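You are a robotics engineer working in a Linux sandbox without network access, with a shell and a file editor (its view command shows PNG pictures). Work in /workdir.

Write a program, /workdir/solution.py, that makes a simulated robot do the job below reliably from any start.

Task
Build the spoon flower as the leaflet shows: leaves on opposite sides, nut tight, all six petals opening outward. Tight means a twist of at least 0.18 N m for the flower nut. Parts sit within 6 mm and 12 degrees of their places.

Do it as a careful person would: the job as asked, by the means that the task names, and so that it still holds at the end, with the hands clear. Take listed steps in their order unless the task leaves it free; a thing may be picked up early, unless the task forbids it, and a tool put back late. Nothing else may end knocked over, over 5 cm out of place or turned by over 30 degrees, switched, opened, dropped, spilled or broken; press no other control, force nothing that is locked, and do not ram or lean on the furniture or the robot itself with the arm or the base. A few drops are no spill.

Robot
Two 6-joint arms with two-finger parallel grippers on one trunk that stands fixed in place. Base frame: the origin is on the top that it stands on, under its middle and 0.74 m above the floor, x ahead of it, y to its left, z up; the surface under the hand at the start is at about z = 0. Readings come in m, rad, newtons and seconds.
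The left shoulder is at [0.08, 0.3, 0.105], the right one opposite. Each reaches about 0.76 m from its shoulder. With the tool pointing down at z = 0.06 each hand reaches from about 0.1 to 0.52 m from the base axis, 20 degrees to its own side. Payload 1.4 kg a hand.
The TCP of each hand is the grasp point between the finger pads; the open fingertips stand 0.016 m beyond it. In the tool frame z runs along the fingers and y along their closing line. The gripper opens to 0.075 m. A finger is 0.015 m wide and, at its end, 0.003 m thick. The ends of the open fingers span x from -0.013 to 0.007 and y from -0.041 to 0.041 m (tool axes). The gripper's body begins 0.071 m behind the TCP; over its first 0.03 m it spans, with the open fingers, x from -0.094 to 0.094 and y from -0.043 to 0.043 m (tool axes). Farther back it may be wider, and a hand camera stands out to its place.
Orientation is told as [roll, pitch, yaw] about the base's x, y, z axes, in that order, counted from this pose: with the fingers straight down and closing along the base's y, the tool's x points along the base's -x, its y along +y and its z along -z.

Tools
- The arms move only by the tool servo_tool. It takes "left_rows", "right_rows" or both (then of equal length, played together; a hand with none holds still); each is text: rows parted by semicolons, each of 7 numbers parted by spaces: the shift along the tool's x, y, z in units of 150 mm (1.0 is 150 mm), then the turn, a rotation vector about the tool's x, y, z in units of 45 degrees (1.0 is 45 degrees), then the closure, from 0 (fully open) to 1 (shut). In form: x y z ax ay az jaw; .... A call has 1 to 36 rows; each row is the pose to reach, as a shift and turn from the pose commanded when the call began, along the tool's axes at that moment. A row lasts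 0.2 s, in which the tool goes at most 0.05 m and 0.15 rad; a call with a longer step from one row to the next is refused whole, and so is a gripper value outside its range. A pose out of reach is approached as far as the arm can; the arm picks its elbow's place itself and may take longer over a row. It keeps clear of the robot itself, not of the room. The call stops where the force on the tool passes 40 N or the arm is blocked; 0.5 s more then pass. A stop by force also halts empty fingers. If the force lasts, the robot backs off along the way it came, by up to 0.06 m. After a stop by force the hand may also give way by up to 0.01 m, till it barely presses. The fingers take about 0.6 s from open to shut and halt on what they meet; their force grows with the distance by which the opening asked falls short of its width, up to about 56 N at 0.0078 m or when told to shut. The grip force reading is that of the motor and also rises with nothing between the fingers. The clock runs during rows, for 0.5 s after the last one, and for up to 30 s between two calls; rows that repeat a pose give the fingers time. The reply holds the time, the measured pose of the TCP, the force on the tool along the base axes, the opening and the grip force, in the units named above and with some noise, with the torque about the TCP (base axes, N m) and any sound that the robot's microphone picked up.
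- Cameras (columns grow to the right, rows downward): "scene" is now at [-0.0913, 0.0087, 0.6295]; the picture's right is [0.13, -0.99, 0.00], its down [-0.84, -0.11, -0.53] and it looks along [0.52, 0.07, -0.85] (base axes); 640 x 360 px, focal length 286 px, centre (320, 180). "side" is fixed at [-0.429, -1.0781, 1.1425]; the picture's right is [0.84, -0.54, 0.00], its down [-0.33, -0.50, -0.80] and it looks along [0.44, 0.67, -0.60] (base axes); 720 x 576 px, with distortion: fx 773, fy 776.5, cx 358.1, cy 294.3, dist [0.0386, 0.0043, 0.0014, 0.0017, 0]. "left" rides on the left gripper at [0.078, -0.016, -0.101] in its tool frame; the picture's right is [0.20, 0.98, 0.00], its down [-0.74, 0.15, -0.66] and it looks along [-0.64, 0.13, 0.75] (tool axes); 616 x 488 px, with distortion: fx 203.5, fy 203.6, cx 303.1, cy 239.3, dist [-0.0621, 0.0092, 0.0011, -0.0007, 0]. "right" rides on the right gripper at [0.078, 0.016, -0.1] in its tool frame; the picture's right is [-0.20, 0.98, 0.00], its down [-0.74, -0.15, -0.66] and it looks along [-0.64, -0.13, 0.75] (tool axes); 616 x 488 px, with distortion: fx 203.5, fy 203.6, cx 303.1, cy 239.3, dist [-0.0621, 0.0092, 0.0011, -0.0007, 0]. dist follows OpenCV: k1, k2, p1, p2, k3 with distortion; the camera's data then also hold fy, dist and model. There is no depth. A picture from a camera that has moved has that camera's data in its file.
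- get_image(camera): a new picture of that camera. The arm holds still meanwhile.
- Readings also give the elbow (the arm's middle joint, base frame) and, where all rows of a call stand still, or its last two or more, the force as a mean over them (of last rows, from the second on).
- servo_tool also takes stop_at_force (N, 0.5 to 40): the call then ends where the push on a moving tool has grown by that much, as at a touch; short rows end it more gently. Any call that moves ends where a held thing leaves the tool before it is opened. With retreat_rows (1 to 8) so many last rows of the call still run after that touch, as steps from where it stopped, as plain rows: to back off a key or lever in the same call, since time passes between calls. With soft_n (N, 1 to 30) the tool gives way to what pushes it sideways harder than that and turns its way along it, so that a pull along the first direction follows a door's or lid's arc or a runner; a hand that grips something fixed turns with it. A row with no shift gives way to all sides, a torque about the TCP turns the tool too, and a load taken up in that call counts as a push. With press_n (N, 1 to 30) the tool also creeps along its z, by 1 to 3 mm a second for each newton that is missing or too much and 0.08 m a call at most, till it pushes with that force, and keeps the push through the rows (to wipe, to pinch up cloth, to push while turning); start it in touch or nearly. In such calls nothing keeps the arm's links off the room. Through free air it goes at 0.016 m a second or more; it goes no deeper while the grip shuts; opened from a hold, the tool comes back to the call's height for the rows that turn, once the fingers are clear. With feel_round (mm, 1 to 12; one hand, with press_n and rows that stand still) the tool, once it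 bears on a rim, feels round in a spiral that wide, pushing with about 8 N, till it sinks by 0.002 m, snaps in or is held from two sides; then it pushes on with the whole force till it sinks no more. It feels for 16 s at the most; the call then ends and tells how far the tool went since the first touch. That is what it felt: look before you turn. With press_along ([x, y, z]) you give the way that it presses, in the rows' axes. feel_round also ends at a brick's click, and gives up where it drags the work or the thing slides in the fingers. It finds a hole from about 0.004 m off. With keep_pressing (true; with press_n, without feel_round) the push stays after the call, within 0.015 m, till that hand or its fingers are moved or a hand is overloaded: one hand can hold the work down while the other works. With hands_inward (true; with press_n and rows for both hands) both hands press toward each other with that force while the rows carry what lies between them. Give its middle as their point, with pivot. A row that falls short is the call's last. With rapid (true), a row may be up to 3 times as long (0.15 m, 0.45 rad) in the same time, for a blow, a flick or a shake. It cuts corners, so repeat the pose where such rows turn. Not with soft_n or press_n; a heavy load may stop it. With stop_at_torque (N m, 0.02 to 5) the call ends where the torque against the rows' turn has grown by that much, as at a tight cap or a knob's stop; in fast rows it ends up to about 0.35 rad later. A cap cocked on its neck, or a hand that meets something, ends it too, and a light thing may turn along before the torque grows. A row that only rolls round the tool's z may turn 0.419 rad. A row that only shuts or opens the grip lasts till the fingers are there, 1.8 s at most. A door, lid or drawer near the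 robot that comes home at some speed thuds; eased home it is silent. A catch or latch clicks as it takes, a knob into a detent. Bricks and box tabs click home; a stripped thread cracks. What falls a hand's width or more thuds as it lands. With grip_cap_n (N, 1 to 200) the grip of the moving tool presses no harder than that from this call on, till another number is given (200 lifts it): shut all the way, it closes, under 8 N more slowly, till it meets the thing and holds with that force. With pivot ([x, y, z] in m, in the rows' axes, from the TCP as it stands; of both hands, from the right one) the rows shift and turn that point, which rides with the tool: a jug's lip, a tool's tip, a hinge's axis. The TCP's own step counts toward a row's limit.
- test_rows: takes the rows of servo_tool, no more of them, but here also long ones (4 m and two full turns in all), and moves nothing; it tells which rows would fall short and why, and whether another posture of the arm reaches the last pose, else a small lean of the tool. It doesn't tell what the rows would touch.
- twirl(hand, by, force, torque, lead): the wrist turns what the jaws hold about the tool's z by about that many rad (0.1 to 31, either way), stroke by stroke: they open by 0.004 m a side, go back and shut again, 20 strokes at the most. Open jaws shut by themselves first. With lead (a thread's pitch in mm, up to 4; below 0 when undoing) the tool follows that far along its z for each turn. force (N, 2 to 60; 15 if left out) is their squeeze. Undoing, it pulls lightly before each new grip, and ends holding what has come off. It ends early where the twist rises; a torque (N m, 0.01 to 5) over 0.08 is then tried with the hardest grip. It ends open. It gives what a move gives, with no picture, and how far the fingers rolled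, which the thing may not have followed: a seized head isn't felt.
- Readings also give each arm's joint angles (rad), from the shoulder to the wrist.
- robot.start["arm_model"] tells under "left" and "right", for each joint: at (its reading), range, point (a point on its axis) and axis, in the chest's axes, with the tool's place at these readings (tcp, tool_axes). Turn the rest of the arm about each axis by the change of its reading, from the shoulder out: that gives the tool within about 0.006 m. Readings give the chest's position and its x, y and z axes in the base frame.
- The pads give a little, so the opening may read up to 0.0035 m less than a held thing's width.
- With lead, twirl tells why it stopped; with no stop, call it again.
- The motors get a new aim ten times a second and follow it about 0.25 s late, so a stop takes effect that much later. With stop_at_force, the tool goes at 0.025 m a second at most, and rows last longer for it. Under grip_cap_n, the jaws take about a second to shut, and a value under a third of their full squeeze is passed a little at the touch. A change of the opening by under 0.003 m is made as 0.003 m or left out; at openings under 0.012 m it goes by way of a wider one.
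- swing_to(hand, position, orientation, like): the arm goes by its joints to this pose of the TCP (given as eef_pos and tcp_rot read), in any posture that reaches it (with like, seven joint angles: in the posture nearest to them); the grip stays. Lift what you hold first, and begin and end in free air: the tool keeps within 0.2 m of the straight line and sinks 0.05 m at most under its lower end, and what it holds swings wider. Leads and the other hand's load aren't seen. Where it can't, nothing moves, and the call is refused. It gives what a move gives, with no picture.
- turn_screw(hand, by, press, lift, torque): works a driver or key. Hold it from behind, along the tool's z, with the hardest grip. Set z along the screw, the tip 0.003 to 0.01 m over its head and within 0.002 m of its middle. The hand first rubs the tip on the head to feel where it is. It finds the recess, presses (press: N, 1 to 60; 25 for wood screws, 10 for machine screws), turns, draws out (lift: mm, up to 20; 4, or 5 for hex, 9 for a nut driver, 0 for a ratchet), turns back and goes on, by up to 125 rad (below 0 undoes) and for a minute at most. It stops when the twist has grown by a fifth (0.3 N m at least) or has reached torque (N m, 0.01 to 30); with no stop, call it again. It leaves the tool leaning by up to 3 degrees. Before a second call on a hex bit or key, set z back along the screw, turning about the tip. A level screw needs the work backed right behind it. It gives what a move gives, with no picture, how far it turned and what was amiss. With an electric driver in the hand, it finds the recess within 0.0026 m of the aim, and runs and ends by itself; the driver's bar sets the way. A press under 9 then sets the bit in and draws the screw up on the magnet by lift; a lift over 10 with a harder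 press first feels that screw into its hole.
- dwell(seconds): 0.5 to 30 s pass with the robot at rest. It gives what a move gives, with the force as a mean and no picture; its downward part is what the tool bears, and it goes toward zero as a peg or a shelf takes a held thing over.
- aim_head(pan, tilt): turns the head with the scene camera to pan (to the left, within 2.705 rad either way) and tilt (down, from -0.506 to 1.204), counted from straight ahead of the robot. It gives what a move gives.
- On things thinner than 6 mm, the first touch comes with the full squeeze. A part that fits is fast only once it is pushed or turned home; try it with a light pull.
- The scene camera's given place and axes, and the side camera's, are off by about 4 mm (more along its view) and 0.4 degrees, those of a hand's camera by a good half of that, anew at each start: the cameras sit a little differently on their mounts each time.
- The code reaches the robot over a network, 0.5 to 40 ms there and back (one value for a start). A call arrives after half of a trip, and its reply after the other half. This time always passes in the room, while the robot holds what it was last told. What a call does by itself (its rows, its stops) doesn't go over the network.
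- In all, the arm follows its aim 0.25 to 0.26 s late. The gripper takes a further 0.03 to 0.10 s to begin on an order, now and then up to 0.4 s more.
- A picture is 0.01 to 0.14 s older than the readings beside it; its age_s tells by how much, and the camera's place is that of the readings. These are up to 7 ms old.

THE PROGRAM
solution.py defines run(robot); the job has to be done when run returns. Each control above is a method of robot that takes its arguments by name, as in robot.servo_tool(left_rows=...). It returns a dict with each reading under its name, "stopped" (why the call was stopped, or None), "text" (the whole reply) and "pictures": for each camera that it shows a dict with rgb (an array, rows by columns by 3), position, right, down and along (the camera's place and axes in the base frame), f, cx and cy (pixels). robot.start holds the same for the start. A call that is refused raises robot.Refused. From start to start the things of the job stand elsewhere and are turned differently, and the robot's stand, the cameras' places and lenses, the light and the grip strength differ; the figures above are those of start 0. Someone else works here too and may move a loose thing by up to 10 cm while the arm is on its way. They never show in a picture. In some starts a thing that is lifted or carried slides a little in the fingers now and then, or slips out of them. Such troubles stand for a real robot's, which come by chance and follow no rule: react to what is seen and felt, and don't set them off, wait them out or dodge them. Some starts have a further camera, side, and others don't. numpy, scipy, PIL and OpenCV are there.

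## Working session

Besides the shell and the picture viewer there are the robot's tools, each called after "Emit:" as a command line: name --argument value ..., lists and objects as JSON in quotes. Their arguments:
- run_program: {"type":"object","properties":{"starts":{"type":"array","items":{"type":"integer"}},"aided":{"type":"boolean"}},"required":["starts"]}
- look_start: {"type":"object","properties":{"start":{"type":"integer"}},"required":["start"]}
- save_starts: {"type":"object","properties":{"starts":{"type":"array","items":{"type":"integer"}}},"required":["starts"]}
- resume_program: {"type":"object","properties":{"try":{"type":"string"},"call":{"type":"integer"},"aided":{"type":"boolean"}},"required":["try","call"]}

Start 0 reads:
time_s: 0.0
left_eef_pos: [0.3977, 0.2943, 0.1174]
left_tcp_rot: [-0.01, 0.003, 0.004]
left_contact_force: [0.1, -0.3, -0.8]
left_wrist_torque: [0.02, -0.01, -0.03]
left_finger_gap: 0.0751
left_finger_force: 0.1
left_joint angles: [0.01, 0.431, 0.0, 1.328, 1.384, 1.56, 0.014]
left_elbow: [0.1901, 0.299, 0.345]
right_eef_pos: [0.3981, -0.294, 0.1251]
right_tcp_rot: [0.012, 0.01, -0.007]
right_contact_force: [-0.4, 0.3, 0.1]
right_wrist_torque: [0.03, -0.01, 0.02]
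right_finger_gap: 0.0751
right_finger_force: 0.0
right_joint angles: [0.009, 0.442, 0.0, 1.285, 1.424, 1.557, 0.016]
right_elbow: [0.193, -0.299, 0.3439]
chest position: [0.0002, 0.0001, 0.105]
chest axes: [[1.0, 0.0, 0.0], [0.0, 1.0, 0.0], [0.0, 0.0, 1.0]]
head pan, tilt: [0.127, 1.018]
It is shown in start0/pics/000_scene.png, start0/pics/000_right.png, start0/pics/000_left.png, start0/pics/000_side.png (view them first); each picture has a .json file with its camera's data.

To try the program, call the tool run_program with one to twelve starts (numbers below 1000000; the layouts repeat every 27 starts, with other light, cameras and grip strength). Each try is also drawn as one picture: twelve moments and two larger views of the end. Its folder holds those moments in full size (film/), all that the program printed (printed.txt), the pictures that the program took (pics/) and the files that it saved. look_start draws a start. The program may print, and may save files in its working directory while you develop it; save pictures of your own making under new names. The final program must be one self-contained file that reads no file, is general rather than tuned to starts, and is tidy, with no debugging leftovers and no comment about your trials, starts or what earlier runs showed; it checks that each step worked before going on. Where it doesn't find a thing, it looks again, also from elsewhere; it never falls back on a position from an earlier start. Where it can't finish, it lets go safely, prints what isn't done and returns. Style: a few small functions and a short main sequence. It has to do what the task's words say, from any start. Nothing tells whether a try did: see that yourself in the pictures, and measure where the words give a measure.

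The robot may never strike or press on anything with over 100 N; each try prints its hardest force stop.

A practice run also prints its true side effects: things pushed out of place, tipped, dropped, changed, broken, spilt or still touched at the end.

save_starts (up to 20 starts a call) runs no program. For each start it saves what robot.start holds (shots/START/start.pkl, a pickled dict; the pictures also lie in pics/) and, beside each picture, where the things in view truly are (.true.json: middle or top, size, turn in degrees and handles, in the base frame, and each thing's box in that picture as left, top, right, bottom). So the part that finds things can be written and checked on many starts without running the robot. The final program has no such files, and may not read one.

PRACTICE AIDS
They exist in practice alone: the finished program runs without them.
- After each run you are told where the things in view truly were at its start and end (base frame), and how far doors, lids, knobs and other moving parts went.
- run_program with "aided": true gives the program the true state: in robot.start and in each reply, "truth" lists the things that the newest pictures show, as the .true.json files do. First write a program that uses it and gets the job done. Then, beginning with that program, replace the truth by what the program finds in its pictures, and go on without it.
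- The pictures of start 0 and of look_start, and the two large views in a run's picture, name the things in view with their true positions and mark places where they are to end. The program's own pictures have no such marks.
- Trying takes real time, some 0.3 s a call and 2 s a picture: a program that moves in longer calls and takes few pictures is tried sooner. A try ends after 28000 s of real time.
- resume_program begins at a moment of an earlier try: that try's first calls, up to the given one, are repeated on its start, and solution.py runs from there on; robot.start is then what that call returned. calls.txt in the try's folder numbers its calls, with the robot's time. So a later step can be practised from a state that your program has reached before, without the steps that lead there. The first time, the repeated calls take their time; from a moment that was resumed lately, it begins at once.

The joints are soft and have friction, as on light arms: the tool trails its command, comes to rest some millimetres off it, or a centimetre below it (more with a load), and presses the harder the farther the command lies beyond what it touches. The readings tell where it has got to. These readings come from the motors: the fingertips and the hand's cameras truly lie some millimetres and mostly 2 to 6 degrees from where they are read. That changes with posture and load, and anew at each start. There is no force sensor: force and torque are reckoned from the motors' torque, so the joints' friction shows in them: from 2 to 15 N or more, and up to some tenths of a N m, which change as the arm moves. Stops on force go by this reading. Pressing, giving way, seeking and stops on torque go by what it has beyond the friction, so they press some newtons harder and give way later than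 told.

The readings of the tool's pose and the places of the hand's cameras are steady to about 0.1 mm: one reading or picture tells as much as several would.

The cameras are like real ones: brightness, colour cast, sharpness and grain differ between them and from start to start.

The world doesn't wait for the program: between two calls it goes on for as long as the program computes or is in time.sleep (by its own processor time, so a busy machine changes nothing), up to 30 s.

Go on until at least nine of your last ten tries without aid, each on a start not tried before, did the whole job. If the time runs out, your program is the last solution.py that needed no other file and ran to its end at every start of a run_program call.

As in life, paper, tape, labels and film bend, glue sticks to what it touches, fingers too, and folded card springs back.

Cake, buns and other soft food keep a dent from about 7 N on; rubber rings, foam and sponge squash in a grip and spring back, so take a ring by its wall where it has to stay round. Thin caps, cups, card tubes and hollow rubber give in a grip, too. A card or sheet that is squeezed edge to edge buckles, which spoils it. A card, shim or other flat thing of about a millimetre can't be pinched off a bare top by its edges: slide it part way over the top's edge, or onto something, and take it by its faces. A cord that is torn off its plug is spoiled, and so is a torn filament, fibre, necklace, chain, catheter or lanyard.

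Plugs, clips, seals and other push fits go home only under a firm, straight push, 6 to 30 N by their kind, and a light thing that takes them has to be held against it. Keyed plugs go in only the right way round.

```bash
cd /workdir; ls -laR . | head -50; cat start0/pics/*.json; nproc; free -g; python3 -c "import cv2, scipy, numpy; print(cv2.__version__, scipy.__version__, numpy.__version__)"; python3 --version
```

```text
.:
total 16
drwxr-xr-x  4 agent agent 4096 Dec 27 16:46 .
drwxr-xr-x 22 root  root  4096 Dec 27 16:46 ..
drwxr-xr-x  2 agent agent 4096 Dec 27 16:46 pics
drwxr-xr-x  3 agent agent 4096 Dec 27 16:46 start0

./pics:
total 8
drwxr-xr-x 2 agent agent 4096 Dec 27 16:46 .
drwxr-xr-x 4 agent agent 4096 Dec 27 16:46 ..

./start0:
total 12
drwxr-xr-x 3 agent agent 4096 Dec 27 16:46 .
drwxr-xr-x 4 agent agent 4096 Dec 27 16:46 ..
drwxr-xr-x 2 agent agent 4096 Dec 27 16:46 pics

./start0/pics:
total 1700
drwxr-xr-x 2 agent agent   4096 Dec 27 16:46 .
drwxr-xr-x 3 agent agent   4096 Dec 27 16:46 ..
-rw-r--r-- 1 agent agent    276 Jan  1  1970 000_left.json
-rw-r--r-- 1 agent agent 404517 Jan  1  1970 000_left.png
-rw-r--r-- 1 agent agent    277 Jan  1  1970 000_right.json
-rw-r--r-- 1 agent agent 326699 Jan  1  1970 000_right.png
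-rw-r--r-- 1 agent agent    197 Jan  1  1970 000_scene.json
-rw-r--r-- 1 agent agent 390551 Jan  1  1970 000_scene.png
-rw-r--r-- 1 agent agent    274 Jan  1  1970 000_side.json
-rw-r--r-- 1 agent agent 588638 Jan  1  1970 000_side.png
{"position": [0.32, 0.2787, 0.2191], "right": [-0.2059, 0.9785, -0.0094], "down": [0.7401, 0.1619, 0.6528], "along": [0.6403, 0.1275, -0.7575], "f": 203.5, "cx": 303.1, "cy": 239.3, "fy": 203.6, "dist": [-0.0621, 0.0092, 0.0011, -0.0007, 0], "model": "radial", "age_s": 0.115}{"position": [0.3202, -0.2787, 0.2263], "right": [0.2105, 0.9775, 0.0111], "down": [0.7438, -0.1675, 0.647], "along": [0.6344, -0.128, -0.7623], "f": 203.5, "cx": 303.1, "cy": 239.3, "fy": 203.6, "dist": [-0.0621, 0.0092, 0.0011, -0.0007, 0], "model": "radial", "age_s": 0.101}{"position": [-0.0913, 0.0087, 0.6295], "right": [0.1265, -0.992, 0.0], "down": [-0.844, -0.1076, -0.5254], "along": [0.5211, 0.0664, -0.8509], "f": 286.1, "cx": 320.0, "cy": 180.0, "age_s": 0.107}{"position": [-0.429, -1.0781, 1.1425], "right": [0.839, -0.5441, 0.0], "down": [-0.3255, -0.5019, -0.8014], "along": [0.436, 0.6724, -0.5982], "f": 773.0, "cx": 358.1, "cy": 294.3, "fy": 776.5, "dist": [0.0386, 0.0043, 0.0014, 0.0017, 0], "model": "radial", "age_s": 0.102}2
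               total        used        free      shared  buff/cache   available
Mem:               3           0           3           0           0           3
Swap:              0           0           0
4.12.0 1.16.1 2.3.5
Python 3.13.15
```

View /workdir/start0/pics/000_scene.png

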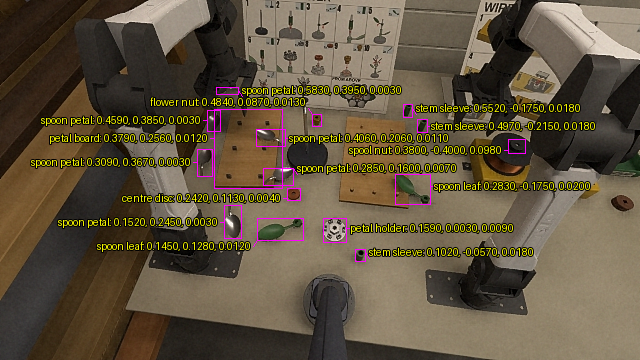

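View /workdir/start0/pics/000_right.png

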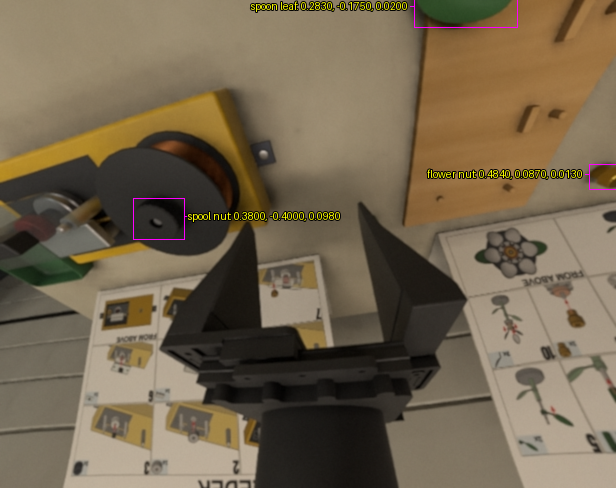

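View /workdir/start0/pics/000_left.png

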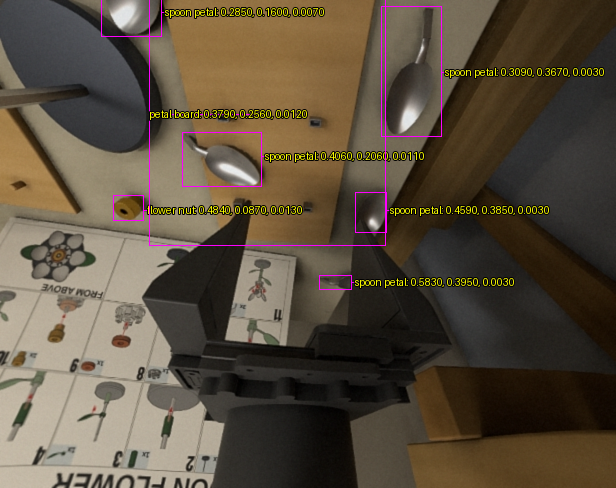

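View /workdir/start0/pics/000_side.png

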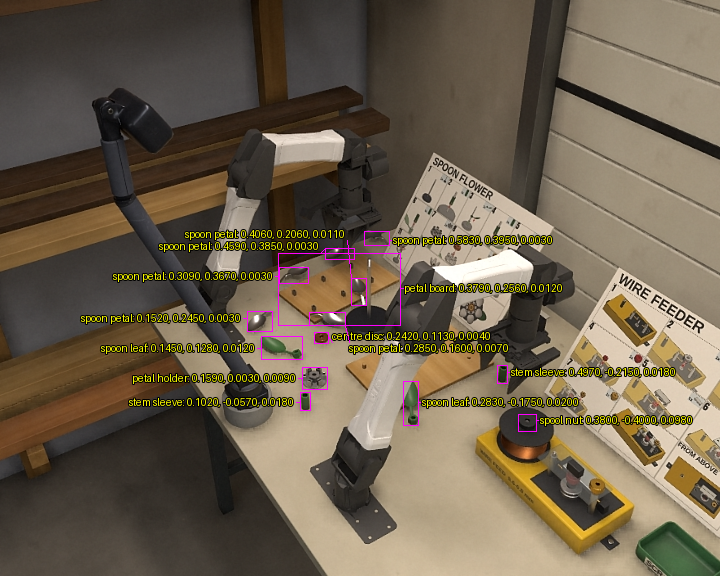

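Emit:
save_starts --starts '[0,1,2,3,4,5,6,7,8,9,10,11,12,13,14,15,16,17,18,19]'

```text
shots/0: start.pkl, pics/000_scene.true.json, pics/000_right.true.json, pics/000_left.true.json, pics/000_side.true.json
shots/1: start.pkl, pics/000_scene.true.json, pics/000_right.true.json, pics/000_left.true.json, pics/000_side.true.json
shots/2: start.pkl, pics/000_scene.true.json, pics/000_right.true.json, pics/000_left.true.json, pics/000_side.true.json
shots/3: start.pkl, pics/000_scene.true.json, pics/000_right.true.json, pics/000_left.true.json, pics/000_side.true.json
shots/4: start.pkl, pics/000_scene.true.json, pics/000_right.true.json, pics/000_left.true.json, pics/000_side.true.json
shots/5: start.pkl, pics/000_scene.true.json, pics/000_right.true.json, pics/000_left.true.json, pics/000_side.true.json
shots/6: start.pkl, pics/000_scene.true.json, pics/000_right.true.json, pics/000_left.true.json, pics/000_side.true.json
shots/7: start.pkl, pics/000_scene.true.json, pics/000_right.true.json, pics/000_left.true.json, pics/000_side.true.json
shots/8: start.pkl, pics/000_scene.true.json, pics/000_right.true.json, pics/000_left.true.json, pics/000_side.true.json
shots/9: start.pkl, pics/000_scene.true.json, pics/000_right.true.json, pics/000_left.true.json, pics/000_side.true.json
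shots/10: start.pkl, pics/000_scene.true.json, pics/000_right.true.json, pics/000_left.true.json, pics/000_side.true.json
shots/11: start.pkl, pics/000_scene.true.json, pics/000_right.true.json, pics/000_left.true.json, pics/000_side.true.json
shots/12: start.pkl, pics/000_scene.true.json, pics/000_right.true.json, pics/000_left.true.json, pics/000_side.true.json
shots/13: start.pkl, pics/000_scene.true.json, pics/000_right.true.json, pics/000_left.true.json, pics/000_side.true.json
shots/14: start.pkl, pics/000_scene.true.json, pics/000_right.true.json, pics/000_left.true.json, pics/000_side.true.json
shots/15: start.pkl, pics/000_scene.true.json, pics/000_right.true.json, pics/000_left.true.json, pics/000_side.true.json
shots/16: start.pkl, pics/000_scene.true.json, pics/000_right.true.json, pics/000_left.true.json, pics/000_side.true.json
shots/17: start.pkl, pics/000_scene.true.json, pics/000_right.true.json, pics/000_left.true.json, pics/000_side.true.json
shots/18: start.pkl, pics/000_scene.true.json, pics/000_right.true.json, pics/000_left.true.json, pics/000_side.true.json
shots/19: start.pkl, pics/000_scene.true.json, pics/000_right.true.json, pics/000_left.true.json, pics/000_side.true.json
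```

Emit:
save_starts --starts '[20,21,22,23,24,25,26]'

```text
shots/20: start.pkl, pics/000_scene.true.json, pics/000_right.true.json, pics/000_left.true.json, pics/000_side.true.json
shots/21: start.pkl, pics/000_scene.true.json, pics/000_right.true.json, pics/000_left.true.json, pics/000_side.true.json
shots/22: start.pkl, pics/000_scene.true.json, pics/000_right.true.json, pics/000_left.true.json, pics/000_side.true.json
shots/23: start.pkl, pics/000_scene.true.json, pics/000_right.true.json, pics/000_left.true.json, pics/000_side.true.json
shots/24: start.pkl, pics/000_scene.true.json, pics/000_right.true.json, pics/000_left.true.json, pics/000_side.true.json
shots/25: start.pkl, pics/000_scene.true.json, pics/000_right.true.json, pics/000_left.true.json, pics/000_side.true.json
shots/26: start.pkl, pics/000_scene.true.json, pics/000_right.true.json, pics/000_left.true.json, pics/000_side.true.json
```

```bash
cd /workdir; ls -R shots/0; cat shots/0/pics/000_scene.true.json; echo; cat shots/0/pics/000_side.true.json; python3 -c "
import pickle
d=pickle.load(open('shots/0/start.pkl','rb'))
for k,v in d.items():
    if k=='pictures':
        for c,p in v.items(): print(c,{a:(b if a!='rgb' else b.shape) for a,b in p.items()})
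    else: print(k,repr(v))
"
```

```text
shots/0:
pics
start.pkl

shots/0/pics:
000_left.json
000_left.png
000_left.true.json
000_right.json
000_right.png
000_right.true.json
000_scene.json
000_scene.png
000_scene.true.json
000_side.json
000_side.png
000_side.true.json
{"time_s": 0.0, "things": [{"name": "stem sleeve", "centre": [0.497, -0.215, 0.018], "size": [0.016, 0.016, 0.036], "yaw": -169.0, "tilt": 0, "foot_top_z": [0.0, 0.036], "box": [417, 119, 427, 132]}, {"name": "stem sleeve", "centre": [0.552, -0.175, 0.018], "size": [0.016, 0.016, 0.036], "yaw": -29.0, "tilt": 0, "foot_top_z": [0.0, 0.036], "box": [403, 104, 412, 117]}, {"name": "stem sleeve", "centre": [0.102, -0.057, 0.018], "size": [0.016, 0.016, 0.036], "yaw": 176.0, "tilt": 0, "foot_top_z": [0.0, 0.036], "box": [355, 249, 365, 261]}, {"name": "spoon leaf", "centre": [0.283, -0.175, 0.02], "size": [0.095, 0.036, 0.046], "yaw": 62.0, "tilt": 5, "foot_top_z": [-0.007, 0.048], "box": [395, 174, 430, 204]}, {"name": "spoon leaf", "centre": [0.145, 0.128, 0.012], "size": [0.095, 0.036, 0.046], "yaw": 118.0, "tilt": 20, "foot_top_z": [-0.026, 0.05], "box": [257, 218, 303, 240]}, {"name": "petal holder", "centre": [0.159, 0.003, 0.009], "size": [0.052, 0.052, 0.018], "yaw": 32.0, "tilt": 0, "foot_top_z": [0.0, 0.018], "box": [323, 218, 346, 242]}, {"name": "centre disc", "centre": [0.242, 0.113, 0.004], "size": [0.03, 0.03, 0.008], "yaw": 105.0, "tilt": 0, "foot_top_z": [0.0, 0.008], "box": [287, 188, 300, 200]}, {"name": "spoon petal", "centre": [0.285, 0.16, 0.007], "size": [0.044, 0.036, 0.077], "yaw": -47.0, "tilt": 67, "foot_top_z": [-0.028, 0.042], "box": [263, 168, 293, 185]}, {"name": "spoon petal", "centre": [0.583, 0.395, 0.003], "size": [0.044, 0.036, 0.077], "yaw": 104.0, "tilt": 58, "foot_top_z":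 [-0.036, 0.042], "box": [216, 87, 238, 94]}, {"name": "spoon petal", "centre": [0.459, 0.385, 0.003], "size": [0.044, 0.036, 0.077], "yaw": -178.0, "tilt": 58, "foot_top_z": [-0.036, 0.042], "box": [207, 110, 220, 131]}, {"name": "spoon petal", "centre": [0.406, 0.206, 0.011], "size": [0.044, 0.036, 0.077], "yaw": 72.0, "tilt": 48, "foot_top_z": [-0.031, 0.053], "box": [256, 129, 285, 146]}, {"name": "spoon petal", "centre": [0.152, 0.245, 0.003], "size": [0.044, 0.036, 0.077], "yaw": -154.0, "tilt": 58, "foot_top_z": [-0.036, 0.042], "box": [224, 205, 241, 238]}, {"name": "spoon petal", "centre": [0.309, 0.367, 0.003], "size": [0.044, 0.036, 0.077], "yaw": 9.0, "tilt": 58, "foot_top_z": [-0.036, 0.042], "box": [197, 149, 212, 176]}, {"name": "flower nut", "centre": [0.484, 0.087, 0.013], "size": [0.025, 0.025, 0.026], "yaw": 99.0, "tilt": 0, "foot_top_z": [0.0, 0.026], "box": [312, 114, 321, 126]}, {"name": "spool nut", "centre": [0.38, -0.4, 0.098], "size": [0.031, 0.031, 0.015], "yaw": -90.0, "tilt": 0, "foot_top_z": [0.091, 0.106], "box": [508, 139, 525, 153]}, {"name": "petal board", "centre": [0.379, 0.256, 0.012], "size": [0.15, 0.27, 0.023], "yaw": -83.0, "tilt": 0, "foot_top_z": [0.0, 0.023], "box": [214, 109, 282, 188]}]}
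{"time_s": 0.0, "things": [{"name": "stem sleeve", "centre": [0.497, -0.215, 0.018], "size": [0.016, 0.016, 0.036], "yaw": -169.0, "tilt": 0, "foot_top_z": [0.0, 0.036], "box": [497, 365, 507, 383]}, {"name": "stem sleeve", "centre": [0.552, -0.175, 0.018], "size": [0.016, 0.016, 0.036], "yaw": -29.0, "tilt": 0, "foot_top_z": [0.0, 0.036]}, {"name": "stem sleeve", "centre": [0.102, -0.057, 0.018], "size": [0.016, 0.016, 0.036], "yaw": 176.0, "tilt": 0, "foot_top_z": [0.0, 0.036], "box": [300, 392, 310, 410]}, {"name": "spoon leaf", "centre": [0.283, -0.175, 0.02], "size": [0.095, 0.036, 0.046], "yaw": 62.0, "tilt": 5, "foot_top_z": [-0.007, 0.048], "box": [403, 381, 418, 425]}, {"name": "spoon leaf", "centre": [0.145, 0.128, 0.012], "size": [0.095, 0.036, 0.046], "yaw": 118.0, "tilt": 20, "foot_top_z": [-0.026, 0.05], "box": [261, 336, 302, 359]}, {"name": "petal holder", "centre": [0.159, 0.003, 0.009], "size": [0.052, 0.052, 0.018], "yaw": 32.0, "tilt": 0, "foot_top_z": [0.0, 0.018], "box": [302, 367, 327, 389]}, {"name": "centre disc", "centre": [0.242, 0.113, 0.004], "size": [0.03, 0.03, 0.008], "yaw": 105.0, "tilt": 0, "foot_top_z": [0.0, 0.008], "box": [314, 332, 328, 343]}, {"name": "spoon petal", "centre": [0.285, 0.16, 0.007], "size": [0.044, 0.036, 0.077], "yaw": -47.0, "tilt": 67, "foot_top_z": [-0.028, 0.042], "box": [309, 312, 345, 325]}, {"name": "spoon petal", "centre": [0.583, 0.395, 0.003], "size": [0.044, 0.036, 0.077], "yaw": 104.0, "tilt": 58, "foot_top_z": [-0.036, 0.042], "box": [364, 231, 389, 245]}, {"name": "spoon petal", "centre": [0.459, 0.385, 0.003], "size": [0.044, 0.036, 0.077], "yaw": -178.0, "tilt": 58, "foot_top_z": [-0.036, 0.042], "box": [325, 248, 354, 259]}, {"name": "spoon petal", "centre": [0.406, 0.206, 0.011], "size": [0.044, 0.036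, 0.077], "yaw": 72.0, "tilt": 48, "foot_top_z": [-0.031, 0.053], "box": [351, 278, 366, 305]}, {"name": "spoon petal", "centre": [0.152, 0.245, 0.003], "size": [0.044, 0.036, 0.077], "yaw": -154.0, "tilt": 58, "foot_top_z": [-0.036, 0.042], "box": [247, 311, 272, 331]}, {"name": "spoon petal", "centre": [0.309, 0.367, 0.003], "size": [0.044, 0.036, 0.077], "yaw": 9.0, "tilt": 58, "foot_top_z": [-0.036, 0.042], "box": [279, 267, 308, 283]}, {"name": "flower nut", "centre": [0.484, 0.087, 0.013], "size": [0.025, 0.025, 0.026], "yaw": 99.0, "tilt": 0, "foot_top_z": [0.0, 0.026]}, {"name": "spool nut", "centre": [0.38, -0.4, 0.098], "size": [0.031, 0.031, 0.015], "yaw": -90.0, "tilt": 0, "foot_top_z": [0.091, 0.106], "box": [518, 414, 536, 431]}, {"name": "petal board", "centre": [0.379, 0.256, 0.012], "size": [0.15, 0.27, 0.023], "yaw": -83.0, "tilt": 0, "foot_top_z": [0.0, 0.023], "box": [278, 253, 400, 325]}]}stopped None
text 'time_s: 0.0\nleft_eef_pos: [0.3977, 0.2943, 0.1174]\nleft_tcp_rot: [-0.01, 0.003, 0.004]\nleft_contact_force: [0.1, -0.3, -0.8]\nleft_wrist_torque: [0.02, -0.01, -0.03]\nleft_finger_gap: 0.0751\nleft_finger_force: 0.1\nleft_joint angles: [0.01, 0.431, 0.0, 1.328, 1.384, 1.56, 0.014]\nleft_elbow: [0.1901, 0.299, 0.345]\nright_eef_pos: [0.3981, -0.294, 0.1251]\nright_tcp_rot: [0.012, 0.01, -0.007]\nright_contact_force: [-0.4, 0.3, 0.1]\nright_wrist_torque: [0.03, -0.01, 0.02]\nright_finger_gap: 0.0751\nright_finger_force: 0.0\nright_joint angles: [0.009, 0.442, 0.0, 1.285, 1.424, 1.557, 0.016]\nright_elbow: [0.193, -0.299, 0.3439]\nchest position: [0.0002, 0.0001, 0.105]\nchest axes: [[1.0, 0.0, 0.0], [0.0, 1.0, 0.0], [0.0, 0.0, 1.0]]\nhead pan, tilt: [0.127, 1.018]'
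time_s 0.0
left_eef_pos [0.3977, 0.2943, 0.1174]
left_tcp_rot [-0.01, 0.003, 0.004]
left_contact_force [0.1, -0.3, -0.8]
left_wrist_torque [0.02, -0.01, -0.03]
left_finger_gap 0.0751
left_finger_force 0.1
left_joint angles [0.01, 0.431, 0.0, 1.328, 1.384, 1.56, 0.014]
left_elbow [0.1901, 0.299, 0.345]
right_eef_pos [0.3981, -0.294, 0.1251]
right_tcp_rot [0.012, 0.01, -0.007]
right_contact_force [-0.4, 0.3, 0.1]
right_wrist_torque [0.03, -0.01, 0.02]
right_finger_gap 0.0751
right_finger_force 0.0
right_joint angles [0.009, 0.442, 0.0, 1.285, 1.424, 1.557, 0.016]
right_elbow [0.193, -0.299, 0.3439]
chest position [0.0002, 0.0001, 0.105]
chest axes [[1.0, 0.0, 0.0], [0.0, 1.0, 0.0], [0.0, 0.0, 1.0]]
head pan, tilt [0.127, 1.018]
scene {'position': array([-0.0913,  0.0087,  0.6295]), 'right': array([ 0.1265, -0.992 ,  0.    ]), 'down': array([-0.844 , -0.1076, -0.5254]), 'along': array([ 0.5211,  0.0664, -0.8509]), 'f': 286.1, 'cx': 320.0, 'cy': 180.0, 'age_s': 0.107, 'rgb': (360, 640, 3)}
right {'position': array([ 0.3202, -0.2787,  0.2263]), 'right': array([0.2105, 0.9775, 0.0111]), 'down': array([ 0.7438, -0.1675,  0.647 ]), 'along': array([ 0.6344, -0.128 , -0.7623]), 'f': 203.5, 'cx': 303.1, 'cy': 239.3, 'fy': 203.6, 'dist': array([-0.0621,  0.0092,  0.0011, -0.0007,  0.    ]), 'model': 'radial', 'age_s': 0.101, 'rgb': (488, 616, 3)}
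left {'position': array([0.32  , 0.2787, 0.2191]), 'right': array([-0.2059,  0.9785, -0.0094]), 'down': array([0.7401, 0.1619, 0.6528]), 'along': array([ 0.6403,  0.1275, -0.7575]), 'f': 203.5, 'cx': 303.1, 'cy': 239.3, 'fy': 203.6, 'dist': array([-0.0621,  0.0092,  0.0011, -0.0007,  0.    ]), 'model': 'radial', 'age_s': 0.115, 'rgb': (488, 616, 3)}
side {'position': array([-0.429 , -1.0781,  1.1425]), 'right': array([ 0.839 , -0.5441,  0.    ]), 'down': array([-0.3255, -0.5019, -0.8014]), 'along': array([ 0.436 ,  0.6724, -0.5982]), 'f': 773.0, 'cx': 358.1, 'cy': 294.3, 'fy': 776.5, 'dist': array([0.0386, 0.0043, 0.0014, 0.0017, 0.    ]), 'model': 'radial', 'age_s': 0.102, 'rgb': (576, 720, 3)}
arm_model {'left': {'at': [0.00977, 0.43162, 0.0, 1.32854, 1.3844, 1.56015, 0.01344], 'range': [[-2.58309, 3.01942], [-1.53589, 2.05949], [0.0, 0.0], [0.03491, 3.05433], [-1.53589, 1.53589], [0.03491, 3.10669], [-2.05949, 2.05949]], 'point': [[0.06, 0.3, -0.0409], [0.08, 0.2998, 0.0], [0.08, 0.2998, 0.0], [0.1904, 0.2987, 0.2398], [0.4423, 0.2962, 0.2527], [0.4816, 0.2959, 0.1785], [0.442, 0.2959, 0.1434]], 'axis': [[0.0, 0.0, -1.0], [0.0098, 1.0, 0.0], [0.0, 0.0, 0.0], [0.0098, 1.0, 0.0], [0.0098, 1.0, 0.0], [1.0, -0.0098, -0.0029], [0.003, 0.0106, 0.9999]], 'slides': [False, False, False, False, False, False, False], 'tcp': [0.3976, 0.2943, 0.0125], 'tool_axes': [[-1.0, -0.0036, 0.0031], [-0.0036, 0.9999, -0.0106], [-0.003, -0.0106, -0.9999]]}, 'right': {'at': [0.00908, 0.44244, 0.0, 1.28404, 1.42489, 1.55771, 0.01588], 'range': [[-2.58309, 3.01942], [-1.53589, 2.05949], [0.0, 0.0], [0.03491, 3.05433], [-1.53589, 1.53589], [0.03491, 3.10669], [-2.05949, 2.05949]], 'point': [[0.06, -0.3, -0.0409], [0.08, -0.2998, 0.0], [0.08, -0.2998, 0.0], [0.193, -0.2988, 0.2386], [0.4444, -0.2965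, 0.2599], [0.4831, -0.2962, 0.1855], [0.4433, -0.2961, 0.1506]], 'axis': [[0.0, 0.0, 1.0], [-0.0091, 1.0, 0.0], [0.0, 0.0, 0.0], [-0.0091, 1.0, 0.0], [-0.0091, 1.0, 0.0], [-0.9999, -0.0091, 0.0098], [-0.0099, 0.013, -0.9999]], 'slides': [False, False, False, False, False, False, False], 'tcp': [0.398, -0.294, 0.0201], 'tool_axes': [[-0.9999, 0.0069, 0.01], [0.007, 0.9999, 0.013], [-0.0099, 0.013, -0.9999]]}}
```

```bash
cd /workdir; mkdir -p v; cat > mont.py <<'E'
import sys,cv2,numpy as np
def mont(files,cols,out,scale=1.0,labels=None):
    ims=[]
    for i,f in enumerate(files):
        im=cv2.imread(f) if isinstance(f,str) else f
        if scale!=1: im=cv2.resize(im,None,fx=scale,fy=scale,interpolation=cv2.INTER_CUBIC if scale>1 else cv2.INTER_AREA)
        im=im.copy()
        if labels: cv2.putText(im,str(labels[i]),(5,18),0,0.55,(0,255,255),1,cv2.LINE_AA)
        ims.append(im)
    h=max(i.shape[0] for i in ims); w=max(i.shape[1] for i in ims)
    rows=(len(ims)+cols-1)//cols
    M=np.zeros((rows*h,cols*w,3),np.uint8)
    for k,i in enumerate(ims): M[k//cols*h:k//cols*h+i.shape[0],k%cols*w:k%cols*w+i.shape[1]]=i
    cv2.imwrite(out,M)
if __name__=='__main__':
    import os
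    mont(sys.argv[4:],int(sys.argv[2]),sys.argv[1],float(sys.argv[3]),[os.path.basename(f) for f in sys.argv[4:]])
E
python3 -c "
from mont import *
for k in range(3):
    mont([f'shots/{i}/pics/000_scene.png' for i in range(9*k,9*k+9)],3,f'v/scenes{k}.png',1,list(range(9*k,9*k+9)))
"; ls shots/*/pics/000_side.png | wc -l
```

```text
27
```

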